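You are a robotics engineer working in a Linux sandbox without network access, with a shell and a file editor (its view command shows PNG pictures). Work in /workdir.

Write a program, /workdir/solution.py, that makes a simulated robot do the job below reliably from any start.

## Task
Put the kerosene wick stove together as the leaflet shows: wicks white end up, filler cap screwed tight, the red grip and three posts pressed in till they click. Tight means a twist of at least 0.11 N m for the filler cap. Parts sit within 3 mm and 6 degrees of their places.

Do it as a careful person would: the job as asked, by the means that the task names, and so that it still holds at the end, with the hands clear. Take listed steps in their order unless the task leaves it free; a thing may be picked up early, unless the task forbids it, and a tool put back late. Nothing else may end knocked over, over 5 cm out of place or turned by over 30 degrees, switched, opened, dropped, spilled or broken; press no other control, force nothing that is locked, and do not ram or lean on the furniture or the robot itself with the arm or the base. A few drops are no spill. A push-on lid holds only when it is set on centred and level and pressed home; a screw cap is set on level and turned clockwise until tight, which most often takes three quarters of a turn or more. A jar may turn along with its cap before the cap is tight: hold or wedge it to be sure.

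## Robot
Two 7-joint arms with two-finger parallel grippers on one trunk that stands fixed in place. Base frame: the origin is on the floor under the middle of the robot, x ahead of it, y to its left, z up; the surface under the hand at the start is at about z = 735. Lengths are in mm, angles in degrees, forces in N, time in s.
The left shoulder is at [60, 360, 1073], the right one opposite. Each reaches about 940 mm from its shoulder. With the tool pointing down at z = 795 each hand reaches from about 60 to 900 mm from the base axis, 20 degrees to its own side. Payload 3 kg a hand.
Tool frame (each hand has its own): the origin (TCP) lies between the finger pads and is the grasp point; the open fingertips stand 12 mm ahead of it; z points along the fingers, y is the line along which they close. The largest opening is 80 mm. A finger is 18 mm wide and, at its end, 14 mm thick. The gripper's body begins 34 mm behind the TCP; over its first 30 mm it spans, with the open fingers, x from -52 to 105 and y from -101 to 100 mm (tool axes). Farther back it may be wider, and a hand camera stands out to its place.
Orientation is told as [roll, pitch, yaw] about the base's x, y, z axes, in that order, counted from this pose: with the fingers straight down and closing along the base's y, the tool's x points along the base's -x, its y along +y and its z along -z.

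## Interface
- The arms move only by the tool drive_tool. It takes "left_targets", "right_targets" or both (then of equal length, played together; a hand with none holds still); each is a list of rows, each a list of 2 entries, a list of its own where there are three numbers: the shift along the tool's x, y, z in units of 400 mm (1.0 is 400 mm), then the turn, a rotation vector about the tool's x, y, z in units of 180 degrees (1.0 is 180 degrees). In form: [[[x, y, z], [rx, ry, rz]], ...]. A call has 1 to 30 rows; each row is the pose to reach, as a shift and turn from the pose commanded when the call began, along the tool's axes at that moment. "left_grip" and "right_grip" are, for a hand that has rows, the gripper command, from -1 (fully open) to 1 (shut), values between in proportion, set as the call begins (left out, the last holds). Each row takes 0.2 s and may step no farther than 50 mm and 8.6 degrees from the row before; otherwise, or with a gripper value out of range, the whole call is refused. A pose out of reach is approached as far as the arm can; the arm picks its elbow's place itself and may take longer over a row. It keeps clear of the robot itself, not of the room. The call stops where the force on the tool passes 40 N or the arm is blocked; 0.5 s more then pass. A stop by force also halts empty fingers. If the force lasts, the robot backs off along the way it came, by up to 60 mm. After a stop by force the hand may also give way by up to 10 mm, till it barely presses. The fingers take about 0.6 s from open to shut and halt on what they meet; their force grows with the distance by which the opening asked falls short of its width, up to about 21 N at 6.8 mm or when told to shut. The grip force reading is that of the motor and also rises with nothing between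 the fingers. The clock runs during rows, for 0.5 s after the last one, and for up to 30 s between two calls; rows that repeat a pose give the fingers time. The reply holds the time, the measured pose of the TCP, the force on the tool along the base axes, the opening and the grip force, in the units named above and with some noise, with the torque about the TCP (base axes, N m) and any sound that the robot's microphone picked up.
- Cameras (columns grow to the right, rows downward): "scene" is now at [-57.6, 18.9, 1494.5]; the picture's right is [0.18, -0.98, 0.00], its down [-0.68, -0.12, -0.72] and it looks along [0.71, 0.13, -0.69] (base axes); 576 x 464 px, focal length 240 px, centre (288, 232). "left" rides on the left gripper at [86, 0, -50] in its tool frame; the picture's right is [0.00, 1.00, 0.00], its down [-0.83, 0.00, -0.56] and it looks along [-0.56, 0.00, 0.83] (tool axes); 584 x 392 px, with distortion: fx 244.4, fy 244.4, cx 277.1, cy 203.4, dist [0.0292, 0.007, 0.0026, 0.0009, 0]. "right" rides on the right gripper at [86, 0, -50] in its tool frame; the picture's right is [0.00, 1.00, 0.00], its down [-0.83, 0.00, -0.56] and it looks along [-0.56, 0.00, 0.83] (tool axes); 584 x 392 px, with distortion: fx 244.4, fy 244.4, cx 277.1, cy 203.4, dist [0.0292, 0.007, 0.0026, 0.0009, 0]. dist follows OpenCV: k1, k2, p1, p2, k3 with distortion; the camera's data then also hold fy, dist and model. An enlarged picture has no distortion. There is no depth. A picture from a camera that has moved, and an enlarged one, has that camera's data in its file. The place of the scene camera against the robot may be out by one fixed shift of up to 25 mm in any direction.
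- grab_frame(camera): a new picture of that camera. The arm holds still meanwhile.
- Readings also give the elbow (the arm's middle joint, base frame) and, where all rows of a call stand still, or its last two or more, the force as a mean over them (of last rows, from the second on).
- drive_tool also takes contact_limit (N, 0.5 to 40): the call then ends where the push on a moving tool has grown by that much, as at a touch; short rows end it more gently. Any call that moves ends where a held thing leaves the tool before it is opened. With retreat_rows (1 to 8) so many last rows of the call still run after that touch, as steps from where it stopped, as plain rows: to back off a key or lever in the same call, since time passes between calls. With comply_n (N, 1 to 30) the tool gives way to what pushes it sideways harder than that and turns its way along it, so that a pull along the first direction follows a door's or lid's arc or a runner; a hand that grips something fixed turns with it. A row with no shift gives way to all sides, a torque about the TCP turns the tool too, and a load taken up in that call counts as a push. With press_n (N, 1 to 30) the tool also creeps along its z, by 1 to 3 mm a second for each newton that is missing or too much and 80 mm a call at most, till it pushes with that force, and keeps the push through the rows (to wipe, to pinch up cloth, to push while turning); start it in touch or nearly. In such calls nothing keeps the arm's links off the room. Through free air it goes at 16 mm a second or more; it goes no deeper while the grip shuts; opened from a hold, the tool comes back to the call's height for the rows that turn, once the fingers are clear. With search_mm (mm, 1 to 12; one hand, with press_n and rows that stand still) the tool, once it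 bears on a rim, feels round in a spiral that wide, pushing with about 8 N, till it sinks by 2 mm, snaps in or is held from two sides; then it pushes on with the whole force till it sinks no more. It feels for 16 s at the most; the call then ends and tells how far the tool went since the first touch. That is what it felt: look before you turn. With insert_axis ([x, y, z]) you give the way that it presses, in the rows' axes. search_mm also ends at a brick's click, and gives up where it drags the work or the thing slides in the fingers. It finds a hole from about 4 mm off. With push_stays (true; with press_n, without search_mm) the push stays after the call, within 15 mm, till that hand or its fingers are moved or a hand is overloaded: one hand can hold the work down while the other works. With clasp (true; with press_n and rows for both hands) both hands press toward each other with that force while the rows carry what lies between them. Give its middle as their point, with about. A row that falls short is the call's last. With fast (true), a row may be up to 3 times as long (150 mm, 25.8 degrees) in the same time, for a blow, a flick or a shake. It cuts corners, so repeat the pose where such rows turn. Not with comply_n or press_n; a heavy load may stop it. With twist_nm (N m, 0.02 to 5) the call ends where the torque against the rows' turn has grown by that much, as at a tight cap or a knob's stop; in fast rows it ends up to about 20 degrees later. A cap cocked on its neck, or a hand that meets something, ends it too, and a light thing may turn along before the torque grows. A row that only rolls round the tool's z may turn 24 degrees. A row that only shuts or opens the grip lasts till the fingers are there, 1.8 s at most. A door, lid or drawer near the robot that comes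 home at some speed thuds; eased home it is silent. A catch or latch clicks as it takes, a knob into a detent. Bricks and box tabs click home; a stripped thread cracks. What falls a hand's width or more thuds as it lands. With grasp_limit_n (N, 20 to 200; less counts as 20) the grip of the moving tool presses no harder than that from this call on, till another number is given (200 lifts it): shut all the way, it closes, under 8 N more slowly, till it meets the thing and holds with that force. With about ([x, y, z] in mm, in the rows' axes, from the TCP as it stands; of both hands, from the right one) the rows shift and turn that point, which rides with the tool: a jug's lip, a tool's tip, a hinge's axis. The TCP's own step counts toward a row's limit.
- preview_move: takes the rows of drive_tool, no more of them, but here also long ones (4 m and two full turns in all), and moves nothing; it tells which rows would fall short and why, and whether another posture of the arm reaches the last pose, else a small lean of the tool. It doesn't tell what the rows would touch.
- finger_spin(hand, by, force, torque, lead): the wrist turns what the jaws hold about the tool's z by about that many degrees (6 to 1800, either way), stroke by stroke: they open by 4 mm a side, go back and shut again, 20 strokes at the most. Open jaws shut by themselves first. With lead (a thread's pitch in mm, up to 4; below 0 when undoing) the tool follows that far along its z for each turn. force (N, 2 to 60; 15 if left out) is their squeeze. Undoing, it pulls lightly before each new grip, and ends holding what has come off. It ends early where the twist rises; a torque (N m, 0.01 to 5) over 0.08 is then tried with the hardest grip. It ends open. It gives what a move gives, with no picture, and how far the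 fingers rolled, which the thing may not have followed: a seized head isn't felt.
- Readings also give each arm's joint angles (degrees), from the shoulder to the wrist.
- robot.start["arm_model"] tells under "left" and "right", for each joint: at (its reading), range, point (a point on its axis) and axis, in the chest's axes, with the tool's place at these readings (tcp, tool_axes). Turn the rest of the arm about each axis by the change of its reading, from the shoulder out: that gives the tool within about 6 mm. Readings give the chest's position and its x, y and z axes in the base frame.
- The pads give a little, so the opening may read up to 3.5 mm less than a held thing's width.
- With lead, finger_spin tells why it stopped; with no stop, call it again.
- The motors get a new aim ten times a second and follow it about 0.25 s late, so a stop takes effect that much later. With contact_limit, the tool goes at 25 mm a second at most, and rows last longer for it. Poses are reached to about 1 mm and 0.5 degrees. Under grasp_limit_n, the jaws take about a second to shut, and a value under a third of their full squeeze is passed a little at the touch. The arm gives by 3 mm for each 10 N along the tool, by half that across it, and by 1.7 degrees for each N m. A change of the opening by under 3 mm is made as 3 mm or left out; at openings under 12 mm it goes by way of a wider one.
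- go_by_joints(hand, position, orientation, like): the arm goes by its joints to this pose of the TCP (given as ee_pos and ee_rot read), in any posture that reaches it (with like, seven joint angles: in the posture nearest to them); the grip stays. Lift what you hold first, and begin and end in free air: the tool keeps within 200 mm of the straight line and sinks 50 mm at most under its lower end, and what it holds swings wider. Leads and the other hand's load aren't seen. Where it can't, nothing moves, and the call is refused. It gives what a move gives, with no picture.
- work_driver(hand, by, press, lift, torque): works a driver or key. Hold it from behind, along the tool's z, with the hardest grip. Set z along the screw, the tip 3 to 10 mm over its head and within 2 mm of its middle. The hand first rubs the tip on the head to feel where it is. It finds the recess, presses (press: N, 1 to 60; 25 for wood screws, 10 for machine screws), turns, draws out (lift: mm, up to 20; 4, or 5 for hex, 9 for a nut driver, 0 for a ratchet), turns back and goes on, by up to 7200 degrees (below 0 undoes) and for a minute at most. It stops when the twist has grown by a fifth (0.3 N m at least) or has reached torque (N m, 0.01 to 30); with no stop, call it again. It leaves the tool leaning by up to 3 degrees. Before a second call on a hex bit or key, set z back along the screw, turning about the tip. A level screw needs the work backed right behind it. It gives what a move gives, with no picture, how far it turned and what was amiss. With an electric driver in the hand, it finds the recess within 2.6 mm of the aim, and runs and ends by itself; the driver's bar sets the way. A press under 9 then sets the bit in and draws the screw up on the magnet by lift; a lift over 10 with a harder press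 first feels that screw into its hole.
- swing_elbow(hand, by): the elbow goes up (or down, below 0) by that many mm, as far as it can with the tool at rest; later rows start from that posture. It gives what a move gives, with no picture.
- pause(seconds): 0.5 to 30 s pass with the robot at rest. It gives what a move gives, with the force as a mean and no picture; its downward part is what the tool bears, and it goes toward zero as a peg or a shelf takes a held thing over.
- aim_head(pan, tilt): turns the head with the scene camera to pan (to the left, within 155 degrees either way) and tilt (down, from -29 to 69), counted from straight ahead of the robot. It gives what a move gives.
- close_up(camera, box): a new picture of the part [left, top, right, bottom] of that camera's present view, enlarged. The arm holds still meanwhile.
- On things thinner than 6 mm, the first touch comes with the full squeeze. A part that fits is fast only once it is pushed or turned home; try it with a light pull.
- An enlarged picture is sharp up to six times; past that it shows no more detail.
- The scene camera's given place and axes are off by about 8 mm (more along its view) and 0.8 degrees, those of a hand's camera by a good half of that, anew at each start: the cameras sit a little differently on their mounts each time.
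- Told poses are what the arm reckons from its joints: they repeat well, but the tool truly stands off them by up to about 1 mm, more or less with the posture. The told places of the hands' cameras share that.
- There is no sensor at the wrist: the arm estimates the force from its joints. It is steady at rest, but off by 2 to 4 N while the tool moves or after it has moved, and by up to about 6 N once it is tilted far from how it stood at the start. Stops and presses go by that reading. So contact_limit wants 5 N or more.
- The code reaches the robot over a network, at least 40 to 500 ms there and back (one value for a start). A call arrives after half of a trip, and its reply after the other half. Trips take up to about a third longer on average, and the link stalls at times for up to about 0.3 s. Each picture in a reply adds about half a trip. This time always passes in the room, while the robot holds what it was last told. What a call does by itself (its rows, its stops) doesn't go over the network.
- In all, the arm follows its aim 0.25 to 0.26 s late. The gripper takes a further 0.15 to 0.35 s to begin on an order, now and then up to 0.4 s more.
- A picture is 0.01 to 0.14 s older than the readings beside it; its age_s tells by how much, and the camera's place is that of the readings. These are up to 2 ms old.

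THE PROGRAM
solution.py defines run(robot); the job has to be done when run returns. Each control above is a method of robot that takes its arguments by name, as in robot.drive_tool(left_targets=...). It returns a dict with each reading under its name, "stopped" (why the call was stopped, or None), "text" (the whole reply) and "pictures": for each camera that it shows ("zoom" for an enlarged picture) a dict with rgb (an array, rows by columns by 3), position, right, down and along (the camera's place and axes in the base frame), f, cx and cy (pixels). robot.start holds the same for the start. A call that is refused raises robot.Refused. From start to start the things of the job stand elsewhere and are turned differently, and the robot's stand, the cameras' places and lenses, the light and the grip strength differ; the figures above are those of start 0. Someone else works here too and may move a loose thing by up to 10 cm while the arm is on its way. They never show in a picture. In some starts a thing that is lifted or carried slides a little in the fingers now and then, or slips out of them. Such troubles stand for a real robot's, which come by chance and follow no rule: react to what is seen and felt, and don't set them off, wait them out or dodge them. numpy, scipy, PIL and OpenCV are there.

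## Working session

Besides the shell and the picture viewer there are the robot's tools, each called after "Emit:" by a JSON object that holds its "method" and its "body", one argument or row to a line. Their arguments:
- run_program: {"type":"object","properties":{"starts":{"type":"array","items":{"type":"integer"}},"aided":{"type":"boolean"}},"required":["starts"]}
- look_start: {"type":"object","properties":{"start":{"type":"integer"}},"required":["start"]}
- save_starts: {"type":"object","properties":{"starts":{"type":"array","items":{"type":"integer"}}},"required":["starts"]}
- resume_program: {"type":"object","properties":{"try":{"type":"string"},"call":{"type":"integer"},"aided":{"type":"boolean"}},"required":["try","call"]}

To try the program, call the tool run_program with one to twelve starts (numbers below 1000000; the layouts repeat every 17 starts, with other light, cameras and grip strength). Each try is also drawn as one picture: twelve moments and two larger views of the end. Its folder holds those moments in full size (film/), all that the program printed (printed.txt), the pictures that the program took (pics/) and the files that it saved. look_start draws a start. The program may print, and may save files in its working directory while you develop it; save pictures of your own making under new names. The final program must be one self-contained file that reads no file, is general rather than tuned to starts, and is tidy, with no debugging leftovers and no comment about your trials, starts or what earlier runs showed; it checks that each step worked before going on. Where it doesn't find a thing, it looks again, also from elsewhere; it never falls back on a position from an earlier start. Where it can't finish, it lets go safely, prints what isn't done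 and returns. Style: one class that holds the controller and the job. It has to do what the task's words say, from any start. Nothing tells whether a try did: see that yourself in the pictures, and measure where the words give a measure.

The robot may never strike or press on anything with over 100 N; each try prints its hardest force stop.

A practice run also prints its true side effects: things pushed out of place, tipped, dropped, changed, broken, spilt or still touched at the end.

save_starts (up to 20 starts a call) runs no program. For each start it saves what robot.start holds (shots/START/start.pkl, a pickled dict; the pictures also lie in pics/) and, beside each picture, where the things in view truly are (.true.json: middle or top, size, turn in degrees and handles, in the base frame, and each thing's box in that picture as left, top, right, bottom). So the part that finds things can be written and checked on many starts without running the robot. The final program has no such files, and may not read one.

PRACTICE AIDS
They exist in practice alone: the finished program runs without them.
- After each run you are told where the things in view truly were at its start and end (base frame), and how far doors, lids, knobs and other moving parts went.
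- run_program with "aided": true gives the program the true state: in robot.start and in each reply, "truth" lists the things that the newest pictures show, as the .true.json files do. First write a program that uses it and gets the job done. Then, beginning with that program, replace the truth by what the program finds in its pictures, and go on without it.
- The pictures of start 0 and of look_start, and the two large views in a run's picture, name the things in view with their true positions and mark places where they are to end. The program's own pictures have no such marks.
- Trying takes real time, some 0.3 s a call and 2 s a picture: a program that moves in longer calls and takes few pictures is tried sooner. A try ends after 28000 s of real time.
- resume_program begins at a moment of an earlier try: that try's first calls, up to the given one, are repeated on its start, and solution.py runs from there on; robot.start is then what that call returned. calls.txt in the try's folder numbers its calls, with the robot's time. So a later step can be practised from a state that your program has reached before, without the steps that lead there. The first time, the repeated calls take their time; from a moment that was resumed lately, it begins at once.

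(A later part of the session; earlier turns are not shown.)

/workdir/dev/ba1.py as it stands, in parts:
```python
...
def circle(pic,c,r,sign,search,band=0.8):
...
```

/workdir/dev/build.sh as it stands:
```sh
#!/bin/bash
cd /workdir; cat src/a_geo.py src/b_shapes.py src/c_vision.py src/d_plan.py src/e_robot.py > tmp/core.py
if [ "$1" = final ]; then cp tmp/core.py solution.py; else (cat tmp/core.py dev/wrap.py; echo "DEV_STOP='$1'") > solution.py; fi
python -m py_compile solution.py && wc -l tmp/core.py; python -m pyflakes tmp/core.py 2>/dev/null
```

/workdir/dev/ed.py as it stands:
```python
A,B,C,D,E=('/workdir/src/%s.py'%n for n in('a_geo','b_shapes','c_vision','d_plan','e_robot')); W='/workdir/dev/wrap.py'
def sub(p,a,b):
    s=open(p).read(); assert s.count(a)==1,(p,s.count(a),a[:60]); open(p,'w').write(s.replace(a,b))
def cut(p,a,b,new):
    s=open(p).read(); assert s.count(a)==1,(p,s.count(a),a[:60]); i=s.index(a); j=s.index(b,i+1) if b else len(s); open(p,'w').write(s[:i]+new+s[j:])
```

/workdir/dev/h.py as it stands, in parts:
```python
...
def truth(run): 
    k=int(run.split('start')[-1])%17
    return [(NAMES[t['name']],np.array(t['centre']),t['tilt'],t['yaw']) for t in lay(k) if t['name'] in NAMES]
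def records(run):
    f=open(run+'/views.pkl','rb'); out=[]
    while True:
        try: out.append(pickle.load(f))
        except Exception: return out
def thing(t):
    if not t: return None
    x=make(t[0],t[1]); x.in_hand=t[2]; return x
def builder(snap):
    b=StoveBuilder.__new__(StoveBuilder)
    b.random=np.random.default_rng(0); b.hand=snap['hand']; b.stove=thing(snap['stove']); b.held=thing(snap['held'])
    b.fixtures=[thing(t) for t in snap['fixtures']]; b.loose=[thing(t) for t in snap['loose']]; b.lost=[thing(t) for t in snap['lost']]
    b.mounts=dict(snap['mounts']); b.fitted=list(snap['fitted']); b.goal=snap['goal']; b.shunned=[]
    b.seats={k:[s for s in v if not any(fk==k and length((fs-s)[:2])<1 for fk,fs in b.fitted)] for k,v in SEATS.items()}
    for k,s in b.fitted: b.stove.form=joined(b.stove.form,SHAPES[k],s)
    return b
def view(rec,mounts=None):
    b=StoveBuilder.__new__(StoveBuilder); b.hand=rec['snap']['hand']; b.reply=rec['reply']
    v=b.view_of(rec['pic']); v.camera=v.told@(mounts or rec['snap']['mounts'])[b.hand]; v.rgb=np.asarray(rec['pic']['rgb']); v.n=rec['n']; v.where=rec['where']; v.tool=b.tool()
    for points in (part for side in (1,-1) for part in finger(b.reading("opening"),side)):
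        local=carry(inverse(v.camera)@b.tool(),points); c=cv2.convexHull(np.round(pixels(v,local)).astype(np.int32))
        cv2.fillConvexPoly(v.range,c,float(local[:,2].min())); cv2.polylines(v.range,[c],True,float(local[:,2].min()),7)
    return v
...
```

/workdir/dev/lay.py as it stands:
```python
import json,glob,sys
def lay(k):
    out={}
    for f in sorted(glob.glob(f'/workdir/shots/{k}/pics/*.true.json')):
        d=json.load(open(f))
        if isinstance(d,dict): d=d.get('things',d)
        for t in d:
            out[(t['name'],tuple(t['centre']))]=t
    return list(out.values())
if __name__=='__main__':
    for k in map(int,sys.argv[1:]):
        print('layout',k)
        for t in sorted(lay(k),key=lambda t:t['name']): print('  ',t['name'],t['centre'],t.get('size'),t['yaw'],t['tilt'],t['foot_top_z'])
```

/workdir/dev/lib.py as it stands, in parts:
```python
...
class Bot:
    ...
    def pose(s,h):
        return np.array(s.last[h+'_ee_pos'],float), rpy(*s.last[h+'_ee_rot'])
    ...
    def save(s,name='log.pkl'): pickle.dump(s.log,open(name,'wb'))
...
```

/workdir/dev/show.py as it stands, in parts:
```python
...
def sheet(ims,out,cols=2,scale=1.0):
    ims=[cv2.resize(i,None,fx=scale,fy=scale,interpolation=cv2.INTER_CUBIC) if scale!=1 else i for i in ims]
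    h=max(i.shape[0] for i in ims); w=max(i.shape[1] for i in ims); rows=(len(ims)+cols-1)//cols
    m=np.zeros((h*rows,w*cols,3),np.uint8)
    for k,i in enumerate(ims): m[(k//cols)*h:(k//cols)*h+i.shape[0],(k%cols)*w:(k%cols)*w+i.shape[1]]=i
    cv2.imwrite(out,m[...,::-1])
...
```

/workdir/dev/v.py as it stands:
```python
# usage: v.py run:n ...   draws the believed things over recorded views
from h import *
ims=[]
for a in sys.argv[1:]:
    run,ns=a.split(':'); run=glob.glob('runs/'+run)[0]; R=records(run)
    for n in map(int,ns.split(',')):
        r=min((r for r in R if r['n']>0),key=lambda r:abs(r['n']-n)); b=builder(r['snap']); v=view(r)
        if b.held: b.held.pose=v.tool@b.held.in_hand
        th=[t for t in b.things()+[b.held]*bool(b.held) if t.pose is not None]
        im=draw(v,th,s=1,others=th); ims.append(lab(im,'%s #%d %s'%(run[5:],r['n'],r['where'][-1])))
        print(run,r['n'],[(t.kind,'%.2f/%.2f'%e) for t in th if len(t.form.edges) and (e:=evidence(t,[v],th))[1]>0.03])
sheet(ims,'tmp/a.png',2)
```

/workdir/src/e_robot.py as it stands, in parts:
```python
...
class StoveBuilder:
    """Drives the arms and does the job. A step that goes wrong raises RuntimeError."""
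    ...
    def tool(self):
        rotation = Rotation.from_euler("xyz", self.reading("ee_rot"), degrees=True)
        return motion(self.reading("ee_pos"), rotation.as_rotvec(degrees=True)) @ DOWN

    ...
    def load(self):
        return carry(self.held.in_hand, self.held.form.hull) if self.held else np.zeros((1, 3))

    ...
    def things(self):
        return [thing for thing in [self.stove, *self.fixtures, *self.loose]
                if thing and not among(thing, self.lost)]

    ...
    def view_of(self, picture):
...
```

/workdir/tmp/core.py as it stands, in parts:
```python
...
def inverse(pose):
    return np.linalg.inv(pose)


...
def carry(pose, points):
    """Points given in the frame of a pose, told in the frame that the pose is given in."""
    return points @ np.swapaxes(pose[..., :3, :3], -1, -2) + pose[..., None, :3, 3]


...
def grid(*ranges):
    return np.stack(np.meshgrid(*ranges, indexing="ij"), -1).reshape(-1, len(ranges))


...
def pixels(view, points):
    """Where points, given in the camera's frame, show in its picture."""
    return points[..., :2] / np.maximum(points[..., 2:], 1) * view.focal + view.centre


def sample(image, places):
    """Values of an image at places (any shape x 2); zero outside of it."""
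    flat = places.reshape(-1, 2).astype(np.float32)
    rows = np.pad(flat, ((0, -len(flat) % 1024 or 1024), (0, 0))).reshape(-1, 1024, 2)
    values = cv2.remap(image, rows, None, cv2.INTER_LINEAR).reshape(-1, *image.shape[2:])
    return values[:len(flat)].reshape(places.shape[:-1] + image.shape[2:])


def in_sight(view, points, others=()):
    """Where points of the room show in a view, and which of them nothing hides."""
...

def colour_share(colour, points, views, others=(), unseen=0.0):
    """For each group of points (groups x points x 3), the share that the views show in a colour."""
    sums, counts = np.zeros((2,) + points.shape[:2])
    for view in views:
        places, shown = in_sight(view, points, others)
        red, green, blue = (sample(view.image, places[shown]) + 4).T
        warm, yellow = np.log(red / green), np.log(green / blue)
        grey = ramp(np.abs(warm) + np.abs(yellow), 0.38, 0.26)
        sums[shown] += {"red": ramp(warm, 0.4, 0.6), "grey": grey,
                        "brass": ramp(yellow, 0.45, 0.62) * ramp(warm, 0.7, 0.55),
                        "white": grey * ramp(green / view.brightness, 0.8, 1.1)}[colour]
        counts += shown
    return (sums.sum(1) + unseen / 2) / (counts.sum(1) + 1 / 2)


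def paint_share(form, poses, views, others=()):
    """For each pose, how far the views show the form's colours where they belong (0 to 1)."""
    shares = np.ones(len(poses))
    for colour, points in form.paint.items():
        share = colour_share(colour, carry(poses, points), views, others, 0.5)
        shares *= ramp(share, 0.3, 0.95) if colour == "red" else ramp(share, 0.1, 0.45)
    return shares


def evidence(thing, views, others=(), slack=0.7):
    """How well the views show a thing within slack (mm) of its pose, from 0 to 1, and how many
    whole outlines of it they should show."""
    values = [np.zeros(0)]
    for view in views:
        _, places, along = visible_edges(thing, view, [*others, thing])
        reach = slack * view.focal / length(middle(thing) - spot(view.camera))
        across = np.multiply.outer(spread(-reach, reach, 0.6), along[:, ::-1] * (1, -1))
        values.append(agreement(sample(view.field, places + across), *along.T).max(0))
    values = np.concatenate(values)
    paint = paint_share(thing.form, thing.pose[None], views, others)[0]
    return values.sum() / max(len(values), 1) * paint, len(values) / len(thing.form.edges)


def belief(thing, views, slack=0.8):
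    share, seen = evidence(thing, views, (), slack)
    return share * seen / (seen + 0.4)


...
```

Emit:
{"method": "run_program", "body": {
  "starts": [17,19,20,23,29,22]
}}

```text
start 17: the program ran to its end; ended at 749 s after 326 calls; force stops 0; side effects: none; picture: runs/020_start17/film.png
truly, at the start (base frame, mm): wick tube middle [691.0, -17.0, 770.0], turned -178.0 degrees; wick tube middle [615.0, -67.0, 758.0], turned 42.0 degrees; wick tube middle [726.0, -90.0, 770.0], turned 87.0 degrees; wick tube middle [718.0, -133.0, 770.0], turned 162.0 degrees; wick tube middle [667.0, -326.0, 770.0], turned 119.0 degrees; wick tube middle [754.0, -241.0, 770.0], turned -4.0 degrees; narrow pierced sleeve middle [807.0, 280.0, 789.0], turned -90.0 degrees; wide pierced sleeve middle [899.0, -297.0, 792.0], turned -115.0 degrees; burner drum middle [842.0, -125.0, 801.0], turned -90.0 degrees; flame spreader middle [677.0, 240.0, 760.0], turned -90.0 degrees; pan support middle [692.0, 456.0, 757.0], turned -80.0 degrees; filler cap middle [667.0, 175.0, 756.0], turned 166.0 degrees; wick raiser grip middle [662.0, 28.0, 757.0], turned -114.0 degrees; stove post middle [727.0, -175.0, 814.0], turned -90.0 degrees; stove post middle [727.0, -220.0, 814.0], turned -90.0 degrees; stove post middle [727.0, -265.0, 814.0], turned -90.0 degrees
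truly, at the end (base frame, mm): wick tube middle [691.0, -17.0, 770.0], turned -178.0 degrees; wick tube middle [615.0, -67.0, 758.0], turned 42.0 degrees; wick tube middle [726.0, -90.0, 770.0], turned 87.0 degrees; wick tube middle [718.0, -133.0, 770.0], turned 162.0 degrees; wick tube middle [667.0, -326.0, 770.0], turned 119.0 degrees; wick tube middle [754.0, -241.0, 770.0], turned -4.0 degrees; narrow pierced sleeve middle [807.0, 280.0, 789.0], turned -90.0 degrees; wide pierced sleeve middle [899.0, -297.0, 792.0], turned -115.0 degrees; burner drum middle [842.0, -125.0, 801.0], turned -90.0 degrees; flame spreader middle [677.0, 240.0, 760.0], turned -90.0 degrees; pan support middle [692.0, 456.0, 757.0], turned -80.0 degrees; filler cap middle [667.0, 175.0, 756.0], turned 166.0 degrees; wick raiser grip middle [662.0, 28.0, 757.0], turned -114.0 degrees; stove post middle [727.0, -175.0, 814.0], turned -90.0 degrees; stove post middle [727.0, -220.0, 814.0], turned -90.0 degrees; stove post middle [727.0, -265.0, 814.0], turned -90.0 degrees
Stopped: the red grip has moved. Not fitted: 1 x red grip, 1 x filler cap, 6 x wick, 1 x narrow sleeve, 1 x wide sleeve, 1 x drum, 1 x spreader, 3 x post, 1 x pan support

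start 19: the program ran to its end; ended at 615 s after 252 calls; force stops 0; side effects: none; picture: runs/020_start19/film.png
truly, at the start (base frame, mm): wick tube middle [632.0, -164.0, 770.0], turned -94.0 degrees; wick tube middle [562.0, -45.0, 758.0], turned 123.0 degrees; wick tube middle [638.0, -39.0, 770.0], turned 155.0 degrees; wick tube middle [565.0, -110.0, 758.0], turned -73.0 degrees; wick tube middle [649.0, -206.0, 770.0], turned -147.0 degrees; wick tube middle [550.0, -7.0, 741.0], turned -87.0 degrees; narrow pierced sleeve middle [728.0, 272.0, 789.0], turned 21.0 degrees; wide pierced sleeve middle [811.0, -258.0, 792.0], turned 2.0 degrees; burner drum middle [792.0, -125.0, 801.0], turned -90.0 degrees; flame spreader middle [638.0, 290.0, 760.0], turned -23.0 degrees; pan support middle [751.0, 453.0, 757.0], turned -107.0 degrees; filler cap middle [628.0, 138.0, 756.0], turned 149.0 degrees; wick raiser grip middle [550.0, 207.0, 747.0], turned -115.0 degrees; stove post middle [677.0, -175.0, 814.0], turned -90.0 degrees; stove post middle [677.0, -220.0, 814.0], turned -90.0 degrees; stove post middle [677.0, -265.0, 814.0], turned -90.0 degrees
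truly, at the end (base frame, mm): wick tube middle [632.0, -164.0, 770.0], turned -94.0 degrees; wick tube middle [562.0, -45.0, 758.0], turned 123.0 degrees; wick tube middle [638.0, -39.0, 770.0], turned 155.0 degrees; wick tube middle [565.0, -110.0, 758.0], turned -73.0 degrees; wick tube middle [649.0, -206.0, 770.0], turned -147.0 degrees; wick tube middle [550.0, -7.0, 741.0], turned -87.0 degrees; narrow pierced sleeve middle [728.0, 272.0, 789.0], turned 21.0 degrees; wide pierced sleeve middle [811.0, -258.0, 792.0], turned 2.0 degrees; burner drum middle [836.0, 215.0, 801.0], turned -74.0 degrees; flame spreader middle [638.0, 290.0, 760.0], turned -23.0 degrees; pan support middle [751.0, 453.0, 757.0], turned -107.0 degrees; filler cap middle [621.0, 365.0, 756.0], turned 176.0 degrees; wick raiser grip middle [550.0, 207.0, 747.0], turned -115.0 degrees; stove post middle [677.0, -175.0, 814.0], turned -90.0 degrees; stove post middle [677.0, -220.0, 814.0], turned -90.0 degrees; stove post middle [677.0, -265.0, 814.0], turned -90.0 degrees
Stopped: the red grip isn't where it was expected. Not fitted: 1 x red grip, 1 x filler cap, 6 x wick, 1 x narrow sleeve, 1 x wide sleeve, 1 x drum, 1 x spreader, 3 x post, 1 x pan support

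start 20: the program ran to its end; ended at 376 s after 168 calls; force stops 0; side effects: none; picture: runs/020_start20/film.png
truly, at the start (base frame, mm): wick tube middle [549.0, -47.0, 741.0], turned -90.0 degrees; wick tube middle [706.0, 9.0, 770.0], turned 127.0 degrees; wick tube middle [652.0, -27.0, 770.0], turned -85.0 degrees; wick tube middle [658.0, 6.0, 770.0], turned -90.0 degrees; wick tube middle [570.0, 91.0, 758.0], turned -31.0 degrees; wick tube middle [633.0, -241.0, 770.0], turned -167.0 degrees; narrow pierced sleeve middle [757.0, 380.0, 789.0], turned -90.0 degrees; wide pierced sleeve middle [792.0, -214.0, 792.0], turned -94.0 degrees; burner drum middle [792.0, -25.0, 801.0], turned -90.0 degrees; flame spreader middle [649.0, 384.0, 760.0], turned 169.0 degrees; pan support middle [701.0, 550.0, 757.0], turned 69.0 degrees; filler cap middle [612.0, 274.0, 756.0], turned 55.0 degrees; wick raiser grip middle [594.0, 173.0, 757.0], turned -25.0 degrees; stove post middle [677.0, -75.0, 814.0], turned -90.0 degrees; stove post middle [677.0, -120.0, 814.0], turned -90.0 degrees; stove post middle [677.0, -165.0, 814.0], turned -90.0 degrees
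truly, at the end (base frame, mm): wick tube middle [549.0, -47.0, 741.0], turned -90.0 degrees; wick tube middle [706.0, 9.0, 770.0], turned 127.0 degrees; wick tube middle [652.0, -27.0, 770.0], turned -85.0 degrees; wick tube middle [658.0, 6.0, 770.0], turned -90.0 degrees; wick tube middle [570.0, 91.0, 758.0], turned -31.0 degrees; wick tube middle [633.0, -241.0, 770.0], turned -167.0 degrees; narrow pierced sleeve middle [757.0, 380.0, 789.0], turned -90.0 degrees; wide pierced sleeve middle [792.0, -214.0, 792.0], turned -94.0 degrees; burner drum middle [792.0, -25.0, 801.0], turned -90.0 degrees; flame spreader middle [649.0, 384.0, 760.0], turned 169.0 degrees; pan support middle [701.0, 550.0, 757.0], turned 69.0 degrees; filler cap middle [612.0, 274.0, 756.0], turned 55.0 degrees; wick raiser grip middle [594.0, 173.0, 757.0], turned -25.0 degrees; stove post middle [677.0, -75.0, 814.0], turned -90.0 degrees; stove post middle [677.0, -120.0, 814.0], turned -90.0 degrees; stove post middle [677.0, -165.0, 814.0], turned -90.0 degrees
Stopped: the post can't be found. Not fitted: 1 x red grip, 1 x filler cap, 6 x wick, 1 x narrow sleeve, 1 x wide sleeve, 1 x drum, 1 x spreader, 3 x post, 1 x pan support

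start 23: the program ran to its end; ended at 689 s after 253 calls; force stops 0; side effects: none; picture: runs/020_start23/film.png
truly, at the start (base frame, mm): wick tube middle [575.0, -104.0, 754.0], turned 159.0 degrees; wick tube middle [642.0, -129.0, 770.0], turned 3.0 degrees; wick tube middle [747.0, -68.0, 770.0], turned -9.0 degrees; wick tube middle [656.0, -74.0, 770.0], turned 102.0 degrees; wick tube middle [668.0, -315.0, 747.0], turned 53.0 degrees; wick tube middle [648.0, -170.0, 770.0], turned -69.0 degrees; narrow pierced sleeve middle [757.0, 330.0, 789.0], turned -90.0 degrees; wide pierced sleeve middle [837.0, -258.0, 792.0], turned -50.0 degrees; burner drum middle [834.0, -94.0, 801.0], turned -92.0 degrees; flame spreader middle [660.0, 325.0, 760.0], turned 87.0 degrees; pan support middle [631.0, 504.0, 757.0], turned 94.0 degrees; filler cap middle [628.0, 217.0, 756.0], turned 35.0 degrees; wick raiser grip middle [566.0, 165.0, 747.0], turned 82.0 degrees; stove post middle [677.0, -125.0, 814.0], turned -90.0 degrees; stove post middle [677.0, -170.0, 814.0], turned -90.0 degrees; stove post middle [677.0, -215.0, 814.0], turned -90.0 degrees
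truly, at the end (base frame, mm): wick tube middle [575.0, -104.0, 754.0], turned 159.0 degrees; wick tube middle [642.0, -129.0, 770.0], turned 3.0 degrees; wick tube middle [747.0, -68.0, 770.0], turned -9.0 degrees; wick tube middle [656.0, -74.0, 770.0], turned 102.0 degrees; wick tube middle [668.0, -315.0, 747.0], turned 53.0 degrees; wick tube middle [648.0, -170.0, 770.0], turned -69.0 degrees; narrow pierced sleeve middle [757.0, 330.0, 789.0], turned -90.0 degrees; wide pierced sleeve middle [837.0, -258.0, 792.0], turned -50.0 degrees; burner drum middle [834.0, -94.0, 801.0], turned -92.0 degrees; flame spreader middle [660.0, 325.0, 760.0], turned 87.0 degrees; pan support middle [631.0, 504.0, 757.0], turned 94.0 degrees; filler cap middle [628.0, 217.0, 756.0], turned 35.0 degrees; wick raiser grip middle [566.0, 165.0, 747.0], turned 82.0 degrees; stove post middle [677.0, -125.0, 814.0], turned -90.0 degrees; stove post middle [677.0, -170.0, 814.0], turned -90.0 degrees; stove post middle [677.0, -215.0, 814.0], turned -90.0 degrees
Stopped: the red grip isn't where it was expected. Not fitted: 1 x red grip, 1 x filler cap, 6 x wick, 1 x narrow sleeve, 1 x wide sleeve, 1 x drum, 1 x spreader, 3 x post, 1 x pan support

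start 29: the program ran to its end; ended at 591 s after 239 calls; force stops 0; side effects: none; picture: runs/020_start29/film.png
truly, at the start (base frame, mm): wick tube middle [664.0, -41.0, 770.0], turned -139.0 degrees; wick tube middle [549.0, -36.0, 741.0], turned -89.0 degrees; wick tube middle [548.0, 26.0, 741.0], turned -91.0 degrees; wick tube middle [682.0, -14.0, 770.0], turned -2.0 degrees; wick tube middle [739.0, -173.0, 770.0], turned 55.0 degrees; wick tube middle [701.0, -196.0, 770.0], turned -15.0 degrees; narrow pierced sleeve middle [732.0, 412.0, 789.0], turned 23.0 degrees; wide pierced sleeve middle [827.0, -271.0, 789.0], turned 70.0 degrees; burner drum middle [792.0, -25.0, 801.0], turned -90.0 degrees; flame spreader middle [612.0, 365.0, 760.0], turned -162.0 degrees; pan support middle [634.0, 561.0, 757.0], turned -89.0 degrees; filler cap middle [611.0, 231.0, 756.0], turned -179.0 degrees; wick raiser grip middle [560.0, 103.0, 747.0], turned 82.0 degrees; stove post middle [677.0, -75.0, 814.0], turned -90.0 degrees; stove post middle [677.0, -120.0, 814.0], turned -90.0 degrees; stove post middle [677.0, -165.0, 814.0], turned -90.0 degrees
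truly, at the end (base frame, mm): wick tube middle [664.0, -41.0, 770.0], turned -139.0 degrees; wick tube middle [549.0, -36.0, 741.0], turned -89.0 degrees; wick tube middle [548.0, 26.0, 741.0], turned -91.0 degrees; wick tube middle [682.0, -14.0, 770.0], turned -2.0 degrees; wick tube middle [739.0, -173.0, 770.0], turned 55.0 degrees; wick tube middle [701.0, -196.0, 770.0], turned -15.0 degrees; narrow pierced sleeve middle [732.0, 412.0, 789.0], turned 23.0 degrees; wide pierced sleeve middle [827.0, -271.0, 789.0], turned 70.0 degrees; burner drum middle [792.0, -25.0, 801.0], turned -90.0 degrees; flame spreader middle [612.0, 365.0, 760.0], turned -162.0 degrees; pan support middle [634.0, 561.0, 757.0], turned -89.0 degrees; filler cap middle [611.0, 231.0, 756.0], turned -179.0 degrees; wick raiser grip middle [560.0, 103.0, 747.0], turned 82.0 degrees; stove post middle [677.0, -75.0, 814.0], turned -90.0 degrees; stove post middle [677.0, -120.0, 814.0], turned -90.0 degrees; stove post middle [677.0, -165.0, 814.0], turned -90.0 degrees
Stopped: the post can't be found. Not fitted: 1 x red grip, 1 x filler cap, 6 x wick, 1 x narrow sleeve, 1 x wide sleeve, 1 x drum, 1 x spreader, 3 x post, 1 x pan support

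start 22: the program ran to its end; ended at 477 s after 224 calls; force stops 0; side effects: none; picture: runs/020_start22/film.png
truly, at the start (base frame, mm): wick tube middle [705.0, -112.0, 770.0], turned -85.0 degrees; wick tube middle [550.0, 23.0, 741.0], turned -93.0 degrees; wick tube middle [680.0, -38.0, 770.0], turned 160.0 degrees; wick tube middle [607.0, 35.0, 770.0], turned -42.0 degrees; wick tube middle [619.0, -298.0, 770.0], turned -116.0 degrees; wick tube middle [731.0, -173.0, 770.0], turned -169.0 degrees; narrow pierced sleeve middle [757.0, 330.0, 789.0], turned -90.0 degrees; wide pierced sleeve middle [776.0, -298.0, 792.0], turned 47.0 degrees; burner drum middle [792.0, -75.0, 801.0], turned -90.0 degrees; flame spreader middle [627.0, 290.0, 760.0], turned -90.0 degrees; pan support middle [700.0, 474.0, 757.0], turned -175.0 degrees; filler cap middle [631.0, 202.0, 756.0], turned -180.0 degrees; wick raiser grip middle [604.0, 74.0, 757.0], turned 65.0 degrees; stove post middle [677.0, -125.0, 814.0], turned -90.0 degrees; stove post middle [677.0, -170.0, 814.0], turned -90.0 degrees; stove post middle [677.0, -215.0, 814.0], turned -90.0 degrees
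truly, at the end (base frame, mm): wick tube middle [705.0, -112.0, 770.0], turned -85.0 degrees; wick tube middle [550.0, 23.0, 741.0], turned -93.0 degrees; wick tube middle [680.0, -38.0, 770.0], turned 160.0 degrees; wick tube middle [607.0, 35.0, 770.0], turned -42.0 degrees; wick tube middle [619.0, -298.0, 770.0], turned -116.0 degrees; wick tube middle [731.0, -173.0, 770.0], turned -169.0 degrees; narrow pierced sleeve middle [757.0, 330.0, 789.0], turned -90.0 degrees; wide pierced sleeve middle [776.0, -298.0, 792.0], turned 47.0 degrees; burner drum middle [792.0, -75.0, 801.0], turned -90.0 degrees; flame spreader middle [627.0, 290.0, 760.0], turned -90.0 degrees; pan support middle [700.0, 474.0, 757.0], turned -175.0 degrees; filler cap middle [620.0, 365.0, 756.0], turned -167.0 degrees; wick raiser grip middle [604.0, 74.0, 757.0], turned 65.0 degrees; stove post middle [677.0, -125.0, 814.0], turned -90.0 degrees; stove post middle [677.0, -170.0, 814.0], turned -90.0 degrees; stove post middle [677.0, -215.0, 814.0], turned -90.0 degrees
Stopped: the red grip isn't where it was expected. Not fitted: 1 x red grip, 1 x filler cap, 6 x wick, 1 x narrow sleeve, 1 x wide sleeve, 1 x drum, 1 x spreader, 3 x post, 1 x pan support
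```

```bash
cd /workdir; for s in 20 29; do grep -n 'post' runs/020_start$s/log.txt | cut -c1-150 | head -12; done; grep -h 'checked' runs/020_start{19,23}/log.txt | cut -c1-190 | head -8; grep -h 'preview' runs/020_*/log.txt | cut -c1-200 | head
```

```text
11:  112   36    restore post [676.9 -164.3 747.0|t0@-51] mid[ 676.9 -164.3  814. ] b0.51 
20:  112   82   recognise #66 views18 nearNone lost['wick', 'wick', 'post', 'post']
24:  156  112   recognise #75 views3 near[549.1 -46.3 762. ] lost['wick', 'wick', 'post', 'post']
25:  156  115    restore post [676.9 -74.4 747.0|t0@152] mid[676.9 -74.4 814. ] b0.28 
27:  188  126   recognise #85 views3 near[706.2   9.3 762. ] lost['wick', 'post', 'red grip']
29:  220  135   recognise #104 views6 nearNone lost['post', 'red grip']
32:  262  148   recognise #125 views6 nearNone lost['post', 'red grip']
35:  314  161   recognise #146 views6 nearNone lost['post', 'red grip']
38:  357  176   recognise #167 views6 nearNone lost['post', 'red grip']
40:  357  191   !! survey LookupError("the post can't be found")
41:  376  191  END [('red grip', 1), ('filler cap', 1), ('wick', 6), ('narrow sleeve', 1), ('wide sleeve', 1), ('drum', 1), ('spreader', 1), ('post', 
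31:  199  193    restore post [677.7 -120.7 747.0|t0@149] mid[ 677.7 -120.7  814. ] b0.50 
32:  199  193    restore post [677.7 -75.4 747.0|t0@49] mid[677.7 -75.4 814. ] b0.45 
35:  231  203   recognise #99 views3 near[829.3 167.4 762. ] lost['wick', 'wide sleeve', 'spreader', 'post']
36:  259  213   recognise #109 views3 near[829.3 167.4 762. ] lost['wick', 'wide sleeve', 'spreader', 'post']
38:  292  224   recognise #119 views3 near[ 826.2 -268.9  762. ] lost['wide sleeve', 'spreader', 'post', 'red grip']
40:  327  236   recognise #131 views3 near[895.4 506.2 762. ] lost['spreader', 'post', 'red grip']
42:  342  243   recognise #140 views3 near[895.4 506.2 762. ] lost['spreader', 'post', 'red grip', 'wick']
43:  386  257   recognise #160 views6 nearNone lost['spreader', 'post', 'red grip', 'wick']
47:  431  280   recognise #179 views6 nearNone lost['post', 'red grip']
49:  480  301   recognise #198 views6 nearNone lost['post', 'red grip']
51:  534  317   recognise #219 views6 nearNone lost['post', 'red grip']
53:  572  330   recognise #238 views6 nearNone lost['post', 'red grip']
  184  102    checked #96 left filler cap cost2.5 grasp[ 0.   0.  15.8] t0 pick[628 138 763|t0@-164 r-88 s532] put[620 365 763|t0@-130 r-86 s483] ASIDE
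  216  112    checked #109 left filler cap cost2.5 grasp[ 0.   0.  15.8] t0 pick[628 138 763|t0@173 r10 s533] put[620 365 763|t0@-30 r14 s483] ASIDE
  245  113    checked #121 left  cost2.3 grasp[ 0.   0.  15.2] t0 pick- put[722 90 811|t0@29 r-84 s629] 
  266  115    checked #134 left  cost2.3 grasp[ 0.   0.  15.2] t0 pick- put[722 90 811|t0@29 r36 s629] 
  306  130   checked #146 right red grip cost27.0 grasp[10.5  0.  17.6] t60 pick[543 210 757|t30@-25 r-128 s654] put[585 167 765|t60@-10 r67 s612] ASIDE
  333  177   checked #159 left drum cost6.8 grasp[ 0.  63.7 96. ] t25 pick[776 -63 843|t25@14 r94 s690] put[803 270 843|t25@30 r86 s601] ASIDE
  392  183   checked #172 right red grip cost11.7 grasp[-8.   0.  14.6] t50 pick[546 209 755|t40@-25 r50 s656] put[734 -7 816|t50@95 r34 s640] 
  435  194   checked #188 right red grip cost14.7 grasp[-8.   0.  14.6] t50 pick[546 209 755|t40@-25 r50 s657] put[734 -7 816|t50@95 r34 s640] 
  286  123    preview 25 left hand would fall short: row 20, 21, 22, 23, 24, 25 (row 20: joint 2, 7 at its end (1 is at the shoulder); short by 10.0 mm and 31.0 degrees; another posture of the arm rea
  441  183    preview 25 left hand would fall short: row 20, 21, 22, 23, 24, 25 (row 20: joint 2, 7 at its end (1 is at the shoulder); short by 19.0 mm and 28.0 degrees; no clear posture reaches the l
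```

```bash
cd /workdir; cat > tmp/t.py <<'EOF'
import sys; sys.path.insert(0,'dev')
from h import *
from collections import defaultdict
D=defaultdict(list)
for run in sorted(glob.glob('runs/019_*'))+sorted(glob.glob('runs/020_*')):
  R=records(run)
  for r in R[:-1]:
    if 'look' in r['where'] or r['snap']['held'] or ('019_start3' in run and r['n']>340) or ('019_start6' in run and r['n']>116): continue
    b=builder(r['snap']); v=view(r)
    for t in b.loose:
        if t.form.paint:
            s,seen=evidence(t,[v],b.things(),2)
            if seen>0.4: D[t.kind].append([colour_share(c,carry(t.pose[None],p),[v],[o for o in b.things() if o is not t],0.5)[0] for c,p in t.form.paint.items()])
for k,v in D.items(): print(k,len(v),np.percentile(v,[0,2,5,10,25,50],axis=0).T)
EOF
python tmp/t.py
```

```text
wick 252 [[0.07 0.42 0.5  0.59 0.81 0.93]
 [0.17 0.5  0.5  0.67 0.9  0.9 ]]
red grip 60 [[0.01 0.69 0.73 0.75 0.92 0.96]]
spreader 59 [[0.47 0.51 0.6  0.64 0.84 0.93]]
filler cap 42 [[0.07 0.07 0.07 0.09 0.81 0.93]]
pan support 23 [[0.49 0.54 0.6  0.6  0.67 0.79]]
post 91 [[0.63 0.8  0.88 0.9  0.93 0.93]]
```

```bash
cd /workdir; python - <<'EOF'
import sys; sys.path.insert(0,'dev')
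from ed import *
sub(C,'''    paint = paint_share(thing.form, thing.pose[None], views, others)[0]
    return values.sum() / max(len(values), 1) * paint, len(values) / len(thing.form.edges)''','''    return values.sum() / max(len(values), 1), len(values) / len(thing.form.edges)''')
sub(C,'    return share * seen / (seen + 0.4)','    return share * seen / (seen + 0.4) * paint_share(thing.form, thing.pose[None], views)[0]')
sub(C,'def paint_share(form, poses, views, others=()):','def paint_share(form, poses, views):')
sub(C,'colour_share(colour, carry(poses, points), views, others, 0.5)','colour_share(colour, carry(poses, points), views, 0.5)')
sub(C,'def colour_share(colour, points, views, others=(), unseen=0.0):','def colour_share(colour, points, views, unseen=0.0):')
sub(C,'places, shown = in_sight(view, points, others)\n        red','places, shown = in_sight(view, points)\n        red')
EOF
dev/build.sh ""; head -30 runs/020_start29/log.txt | cut -c1-150; head -22 runs/020_start20/log.txt | cut -c1-150; python dev/v.py 020_start20:56,60 020_start29:58,62 >/dev/null
```

```text
1537 tmp/core.py
    8    4   find_landmark [807.9 188.9 747.0|t0@0] yaw1.0
   42    6   calibrate tank views5 [808.6 189.4 747.0|t0@-95] [-0.3  0.4 -2.3 -1.2  0.3  2. ]
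   67    8   find_landmark [622.8 -63.3 747.0|t0@0] yaw-0.1
   92    9   calibrate racks views5 [627.5 -60.0 747.0|t0@-50] [ 4.6  2.5  1.6 -2.9 -2.3  4.2]
  112   11   recognise #66 views18 nearNone lost['red grip', 'filler cap', 'wick', 'wick']
  112   16    restore drum [792.1 -25.4 747.0|t0@161] mid[791.9 -25.3 801. ] b0.63 
  112   39    restore wide sleeve [825.3 -260.4 744.3|t12@-85] mid[ 826.2 -270.   788.3] b0.40 HINT
  112   48    restore pan support [632.2 560.5 747.0|t0@-110] mid[632.2 560.5 758.2] b0.43 
  112   51    restore narrow sleeve [731.7 411.8 747.0|t0@-130] mid[731.7 411.7 789. ] b0.48 
  112   63    restore spreader [886.0 507.1 762.3|t43@-0] mid[895.3 507.1 772.1] b0.36 HINT
  112   89    restore filler cap [611.5 230.6 747.0|t0@74] mid[611.5 230.6 755.4] b0.49 
  112   92    restore wick [664.8 -41.0 747.0|t0@125] mid[664.8 -41.  769.8] b0.51 
  112   92    restore wick [739.5 -173.2 747.0|t0@146] mid[ 739.5 -173.2  769.8] b0.47 
  112  101    restore wick [682.2 -14.9 747.7|t1@90] mid[682.2 -14.4 770.5] b0.49 HINT
  112  101    restore wick [572.9 -35.2 740.8|t90@-179] mid[550.1 -35.5 740.8] b0.37 HINT
  112  101    restore wick [572.1 25.8 740.8|t90@179] mid[549.3  26.3 740.8] b0.36 HINT
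  112  114    restore red grip [570.3 102.6 746.9|t90@175] mid[560.9 103.4 746.9] b0.54 HINT
  112  114   recognise #66 views18 nearNone lost['red grip', 'wick', 'wick', 'wick']
  112  132    restore wide sleeve [825.5 -259.2 744.6|t12@-86] mid[ 826.2 -268.9  788.5] b0.39 HINT
  112  143    restore spreader [886.1 506.2 762.1|t43@-0] mid[895.4 506.2 771.9] b0.36 HINT
  112  170    restore wick [682.1 -13.7 747.9|t0@-85] mid[682.1 -13.8 770.7] b0.50 HINT
  112  170    restore wick [571.6 22.4 740.8|t90@174] mid[548.9  24.9 740.8] b0.38 HINT
  112  170    restore wick [572.8 -35.1 740.8|t90@-179] mid[550.  -35.5 740.8] b0.37 HINT
  112  170    restore wick [845.3 151.3 795.6|t85@135] mid[829.3 167.4 797.5] b0.28 HINT
  112  180    restore red grip [570.0 102.4 746.9|t90@174] mid[560.6 103.3 746.9] b0.55 HINT
  170  180   recognise #77 views3 near[560.6 103.3 762. ] lost['red grip', 'wick', 'wick', 'wick']
  170  188    restore wick [682.9 -14.2 747.0|t0@127] mid[682.9 -14.1 769.8] b0.49 
  170  190    restore red grip [570.4 102.3 746.9|t90@172] mid[561.1 103.6 746.9] b0.55 
  199  191   lose red grip [570.4 102.3 746.9|t90@172]
  199  191   recognise #87 views3 near[682.1 -13.8 762. ] lost['wick', 'wick', 'wick', 'wide sleeve']
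    6    4   find_landmark [809.9 190.9 747.0|t0@0] yaw1.1
   41    6   calibrate tank views5 [809.3 189.9 747.0|t0@-127] [ 1.3 -0.9 -1.5 -0.3 -3.8  3.5]
   66    7   find_landmark [634.1 -65.5 747.0|t0@0] yaw-0.5
   91    9   calibrate racks views5 [627.0 -59.1 747.0|t0@-61] [ 2.8  0.1 -9.3  4.   5.1  0.7]
  112   10   recognise #66 views18 nearNone lost['red grip', 'filler cap', 'wick', 'wick']
  112   15    restore drum [791.9 -24.6 747.0|t0@168] mid[791.6 -24.5 801. ] b0.61 
  112   19    restore wide sleeve [791.7 -213.1 747.0|t0@138] mid[ 791.6 -213.1  792. ] b0.47 
  112   27    restore pan support [701.9 550.0 747.0|t0@-85] mid[701.9 550.  758.3] b0.43 
  112   31    restore narrow sleeve [756.9 380.1 747.0|t0@-146] mid[756.8 380.  789. ] b0.56 
  112   33    restore spreader [649.0 384.5 747.0|t0@-156] mid[649.  384.5 760.5] b0.56 
  112   36    restore post [676.9 -164.3 747.0|t0@-51] mid[ 676.9 -164.3  814. ] b0.51 
  112   63    restore filler cap [612.1 274.3 747.0|t0@-4] mid[612.1 274.3 755.4] b0.50 
  112   67    restore wick [658.3 6.6 747.0|t0@159] mid[658.3   6.6 769.8] b0.55 
  112   67    restore wick [633.0 -240.4 747.0|t0@47] mid[ 633.  -240.4  769.8] b0.55 
  112   67    restore wick [652.3 -26.3 747.0|t0@176] mid[652.3 -26.3 769.8] b0.52 
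  112   67    restore wick [570.5 91.7 735.0|t0@-157] mid[570.5  91.7 757.8] b0.51 
  112   76    restore wick [707.2 9.6 747.3|t2@175] mid[706.3   9.7 770.1] b0.47 HINT
  112   76    restore wick [571.9 -46.5 740.8|t90@179] mid[549.1 -46.3 740.8] b0.37 HINT
  112   80    restore red grip [594.1 173.7 747.0|t0@-38] mid[594.1 173.6 756.4] b0.62 
  112   82   recognise #66 views18 nearNone lost['wick', 'wick', 'post', 'post']
  112  111    restore wick [706.6 8.6 747.5|t2@124] mid[706.2   9.3 770.3] b0.47 HINT
  112  111    restore wick [571.9 -46.5 740.8|t90@180] mid[549.1 -46.3 740.8] b0.37 HINT
```

View /workdir/tmp/a.png

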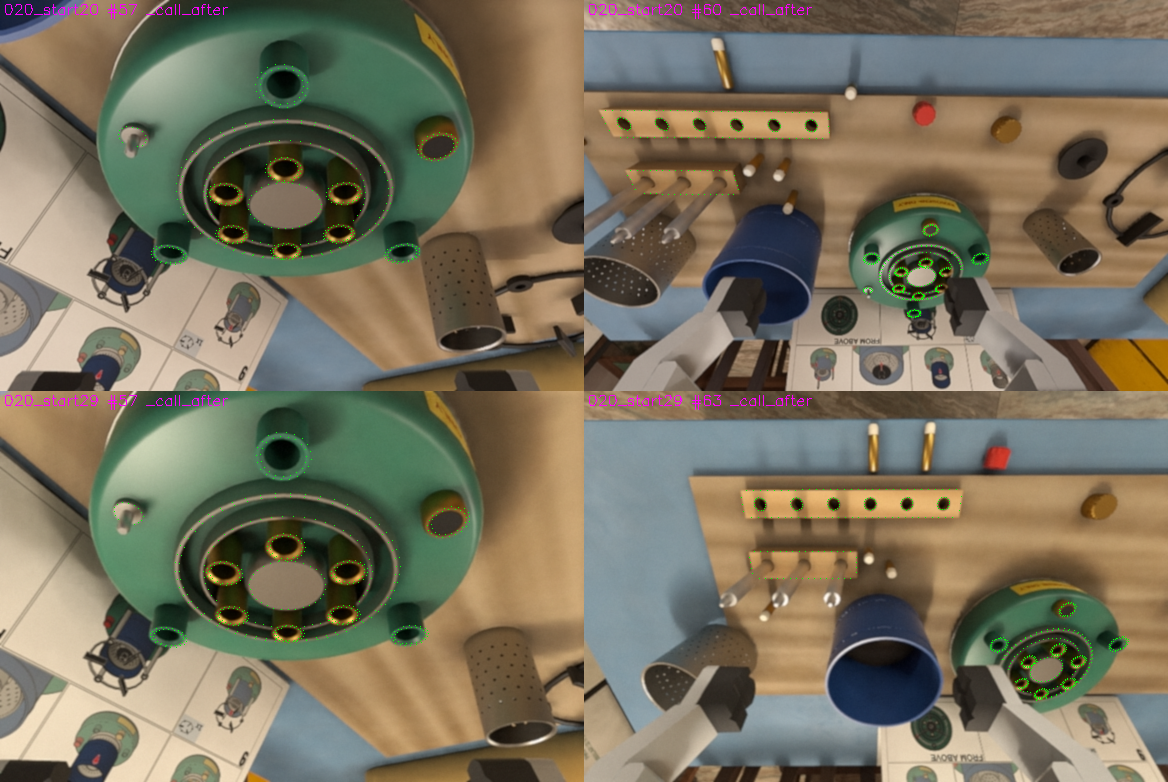

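```bash
cd /workdir; cat > tmp/t.py <<'EOF'
import sys; sys.path.insert(0,'dev')
from h import *
def col(V,P,others=()):
    c=[]
    for v in V:
        pl,sh=in_sight(v,P,others); c+=list(sample(v.image,pl[sh])+4)
    if len(c)<3: return np.full(3,np.nan)
    c=np.array(c); return np.median(np.c_[np.log(c[:,0]/c[:,1]),np.log(c[:,1]/c[:,2]),c[:,1]/100],0)
rows=[]
for run in sorted(glob.glob('runs/018_*'))+sorted(glob.glob('runs/019_*'))+sorted(glob.glob('runs/020_*')):
    R=records(run); T=truth(run); R=[r for r in R[:-1] if r['n']<67]; sn=R[-1]['snap']; b=builder(sn)
    for hand in('left','right'):
        V=[view(r,sn['mounts']) for r in R if r['snap']['hand']==hand]
        f=[]
        for v in V:
            if v.focal<260:
                P=carry(inverse(v.camera)@v.tool,np.array([[10,s*y,z] for s in(1,-1) for y,z in((52,-12),(54,-16),(56,-22))],float)); f+=list(sample(v.image,pixels(v,P))+4)
        f=np.array(f); f=np.median(np.c_[np.log(f[:,0]/f[:,1]),np.log(f[:,1]/f[:,2]),f[:,1]/100],0)
        wood=col(V,carry(b.fixtures[-1].pose,grid(range(-150,150,20),range(-420,420,40),[0])))
        g=lambda k,zs:col(V,np.array([t[1]+(0,0,z) for t in T if t[0]==k and t[2]<3 for z in zs]))
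        rows.append([f,wood,g('post',(28,43,58)),g('spreader',(-11,-4,7)),g('wick',(19,22)),g('wick',(-17,-9,-1)),g('filler cap',(-5,0,6)),g('pan support',(0,))*0])
        print(run[5:].ljust(11),hand[0],' | '.join('%5.2f %5.2f %3.1f'%tuple(x) for x in rows[-1][:7]),flush=True)
A=np.array(rows); np.save('tmp/col.npy',A)
for name,ref in(('none',0*A[:,:1]),('finger',A[:,:1]),('wood',A[:,1:2])):
    print(name,'mean',np.nanmean((A-ref)[:,:7,:2],0).ravel(),'\n   std',np.nanstd((A-ref)[:,:7,:2],0).ravel())
EOF
python tmp/t.py | awk 'NR%3==1 || /mean|std|start29|start20/'
```

```text
018_start10 l  0.04  0.04 1.6 |  0.15  0.24 1.1 |   nan   nan nan |  0.08  0.07 0.6 |  0.05  0.09 2.2 |  0.44  1.12 0.6 |  0.28  0.80 1.1
018_start11 r  0.04  0.03 1.2 |  0.19  0.27 1.1 |  0.09  0.08 1.3 |  0.14  0.14 0.3 |  0.07  0.11 2.0 |  0.42  0.90 0.6 |  0.34  0.84 1.0
018_start13 l -0.02 -0.00 1.5 |  0.10  0.19 1.1 |   nan   nan nan |  0.02  0.03 0.5 |  0.01  0.07 2.2 |  0.38  1.02 0.7 |  0.26  0.76 1.0
018_start16 r  0.00  0.04 1.8 |  0.13  0.26 1.2 |  0.06  0.10 1.2 |  0.05  0.12 0.4 |  0.00  0.07 2.5 |  0.35  0.91 0.7 |  0.28  0.84 1.1
018_start3  l  0.03  0.01 1.6 |  0.15  0.22 1.1 |  0.10  0.07 1.3 |  0.08  0.06 0.4 |  0.03  0.08 2.4 |  0.41  0.99 0.7 |  0.29  0.77 1.2
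018_start4  r  0.04  0.03 1.4 |  0.17  0.24 1.3 |  0.09  0.07 1.3 |  0.11  0.10 0.3 |  0.01  0.07 2.6 |  0.29  0.71 0.7 |  0.35  0.81 1.0
018_start6  l  0.00 -0.02 1.4 |  0.13  0.17 1.3 |   nan   nan nan |  0.05 -0.00 0.4 |  0.03  0.04 1.8 |  0.40  1.01 0.7 |  0.24  0.70 1.6
018_start7  r  0.02  0.06 1.8 |  0.17  0.27 1.1 |  0.07  0.10 1.2 |  0.08  0.12 0.2 |  0.06  0.12 2.0 |  0.39  0.92 0.6 |  0.32  0.84 1.1
019_start0  l  0.01  0.04 1.8 |  0.15  0.25 1.3 |   nan   nan nan |  0.06  0.08 0.7 |  0.02  0.11 2.4 |  0.43  1.11 0.7 |  0.28  0.81 1.4
019_start1  r  0.01  0.01 1.5 |  0.16  0.23 1.2 |  0.07  0.05 1.1 |  0.09  0.07 0.4 |  0.03  0.06 2.3 |  0.32  0.68 0.7 |  0.30  0.80 1.0
019_start6  l  0.00 -0.02 1.4 |  0.13  0.17 1.3 |   nan   nan nan |  0.05 -0.00 0.4 |  0.03  0.04 1.9 |  0.40  1.02 0.7 |  0.24  0.70 1.6
020_start17 r  0.08  0.09 2.0 |  0.21  0.31 1.4 |  0.12  0.14 1.5 |  0.16  0.18 0.4 |  0.01  0.08 2.6 |  0.46  0.99 0.8 |  0.36  0.90 1.1
020_start20 l  0.03  0.03 1.8 |  0.15  0.23 1.4 |  0.11  0.10 1.4 |  0.08  0.07 0.5 |  0.00  0.04 2.6 |  0.42  1.03 0.8 |  0.27  0.79 1.5
020_start20 r  0.07  0.07 1.6 |  0.21  0.29 1.1 |  0.13  0.11 1.1 |  0.17  0.16 0.3 |  0.07  0.11 2.1 |  0.45  0.97 0.6 |  0.38  0.89 0.9
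020_start22 r  0.00  0.02 1.6 |  0.14  0.23 1.0 |  0.05  0.06 1.1 |  0.09  0.07 0.3 |  0.04  0.10 2.0 |  0.39  0.93 0.6 |  0.31  0.84 0.9
020_start29 l  0.06  0.11 1.7 |  0.19  0.32 1.3 |  0.14  0.20 1.3 |  0.11  0.14 0.6 |  0.07  0.17 2.3 |  0.47  1.21 0.7 |  0.31  0.87 1.3
020_start29 r  0.06  0.11 1.7 |  0.21  0.34 1.2 |  0.13  0.17 1.2 |  0.14  0.19 0.4 |  0.08  0.18 2.3 |  0.45  1.01 0.7 |  0.36  0.94 1.0
none mean [0.02 0.03 0.16 0.24 0.08 0.08 0.09 0.09 0.04 0.09 0.39 0.94 0.3  0.81] 
   std [0.02 0.03 0.02 0.04 0.03 0.04 0.03 0.04 0.03 0.03 0.06 0.15 0.04 0.05]
finger mean [0.   0.   0.13 0.21 0.06 0.05 0.06 0.06 0.01 0.06 0.37 0.91 0.27 0.78] 
   std [0.   0.   0.01 0.02 0.01 0.02 0.02 0.02 0.03 0.03 0.06 0.15 0.03 0.03]
wood mean [-0.13 -0.21  0.    0.   -0.08 -0.17 -0.07 -0.15 -0.12 -0.15  0.24  0.7   0.14  0.57] 
   std [0.01 0.02 0.   0.   0.02 0.02 0.01 0.02 0.02 0.02 0.06 0.15 0.02 0.02]
```

```bash
cd /workdir; ls runs/020_start29/pics | head -5; ls shots | tr '\n' ' '; cat > tmp/t.py <<'EOF'
import sys; sys.path.insert(0,'dev')
from h import *
ims=[]
for k in sorted(glob.glob('shots/*'),key=lambda s:int(s[6:])):
    S=pickle.load(open(k+'/start.pkl','rb')); o=[]
    for hand in('left','right'):
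        b=StoveBuilder.__new__(StoveBuilder); b.hand=hand; b.reply=S; v=b.view_of(S['pictures'][hand])
        P=np.array([[11,s*y,z] for s in(1,-1) for y,z in((54,-13),(56,-16),(57,-19),(58,-22),(59,-25),(59,-28))],float)
        px=pixels(v,carry(inverse(v.told)@b.tool(),P)); f=sample(v.image,px)+4
        o.append(np.median(np.c_[np.log(f[:,0]/f[:,1]),np.log(f[:,1]/f[:,2]),f[:,1]/100],0))
        if len(ims)<6 and hand=='left':
            im=np.array(S['pictures'][hand]['rgb']).copy()
            for q in px: cv2.circle(im,tuple(int(c) for c in q),1,(0,255,0),-1)
            ims.append(im[240:])
    print(k[6:],*o,end=' | ')
sheet(ims,'tmp/a.png',2)
EOF
python tmp/t.py
```

```text
000_left.json
000_left.png
000_right.json
000_right.png
000_scene.json
0 1 10 11 12 13 14 15 16 2 3 4 5 6 7 8 9 0 [0.01 0.04 2.12] [0.01 0.03 2.  ] | 1 [-0.01 -0.01  1.98] [0.01 0.01 1.48] | 2 [0.03 0.03 2.08] [-0.03 -0.02  1.93] | 3 [0.03 0.01 1.88] [0.   0.03 1.55] | 4 [0.04 0.03 1.55] [0.04 0.03 1.86] | 5 [0.04 0.06 1.09] [0.01 0.04 1.5 ] | 6 [ 0.   -0.04  1.49] [0.04 0.01 1.45] | 7 [0.04 0.06 1.74] [0.01 0.05 2.19] | 8 [0.01 0.02 1.7 ] [0.01 0.05 0.87] | 9 [0.01 0.01 1.68] [0.06 0.06 0.84] | 10 [0.03 0.03 1.51] [0.04 0.06 2.14] | 11 [0.01 0.05 1.35] [0.04 0.05 1.79] | 12 [0.05 0.05 1.62] [-0.01  0.02  1.8 ] | 13 [-0.02 -0.01  1.9 ] [-0.    0.01  1.95] | 14 [0.08 0.12 1.69] [0.04 0.09 1.79] | 15 [0.   0.02 1.61] [-0.02 -0.    1.92] | 16 [0.01 0.05 2.25] [0.   0.04 1.78] | 
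```

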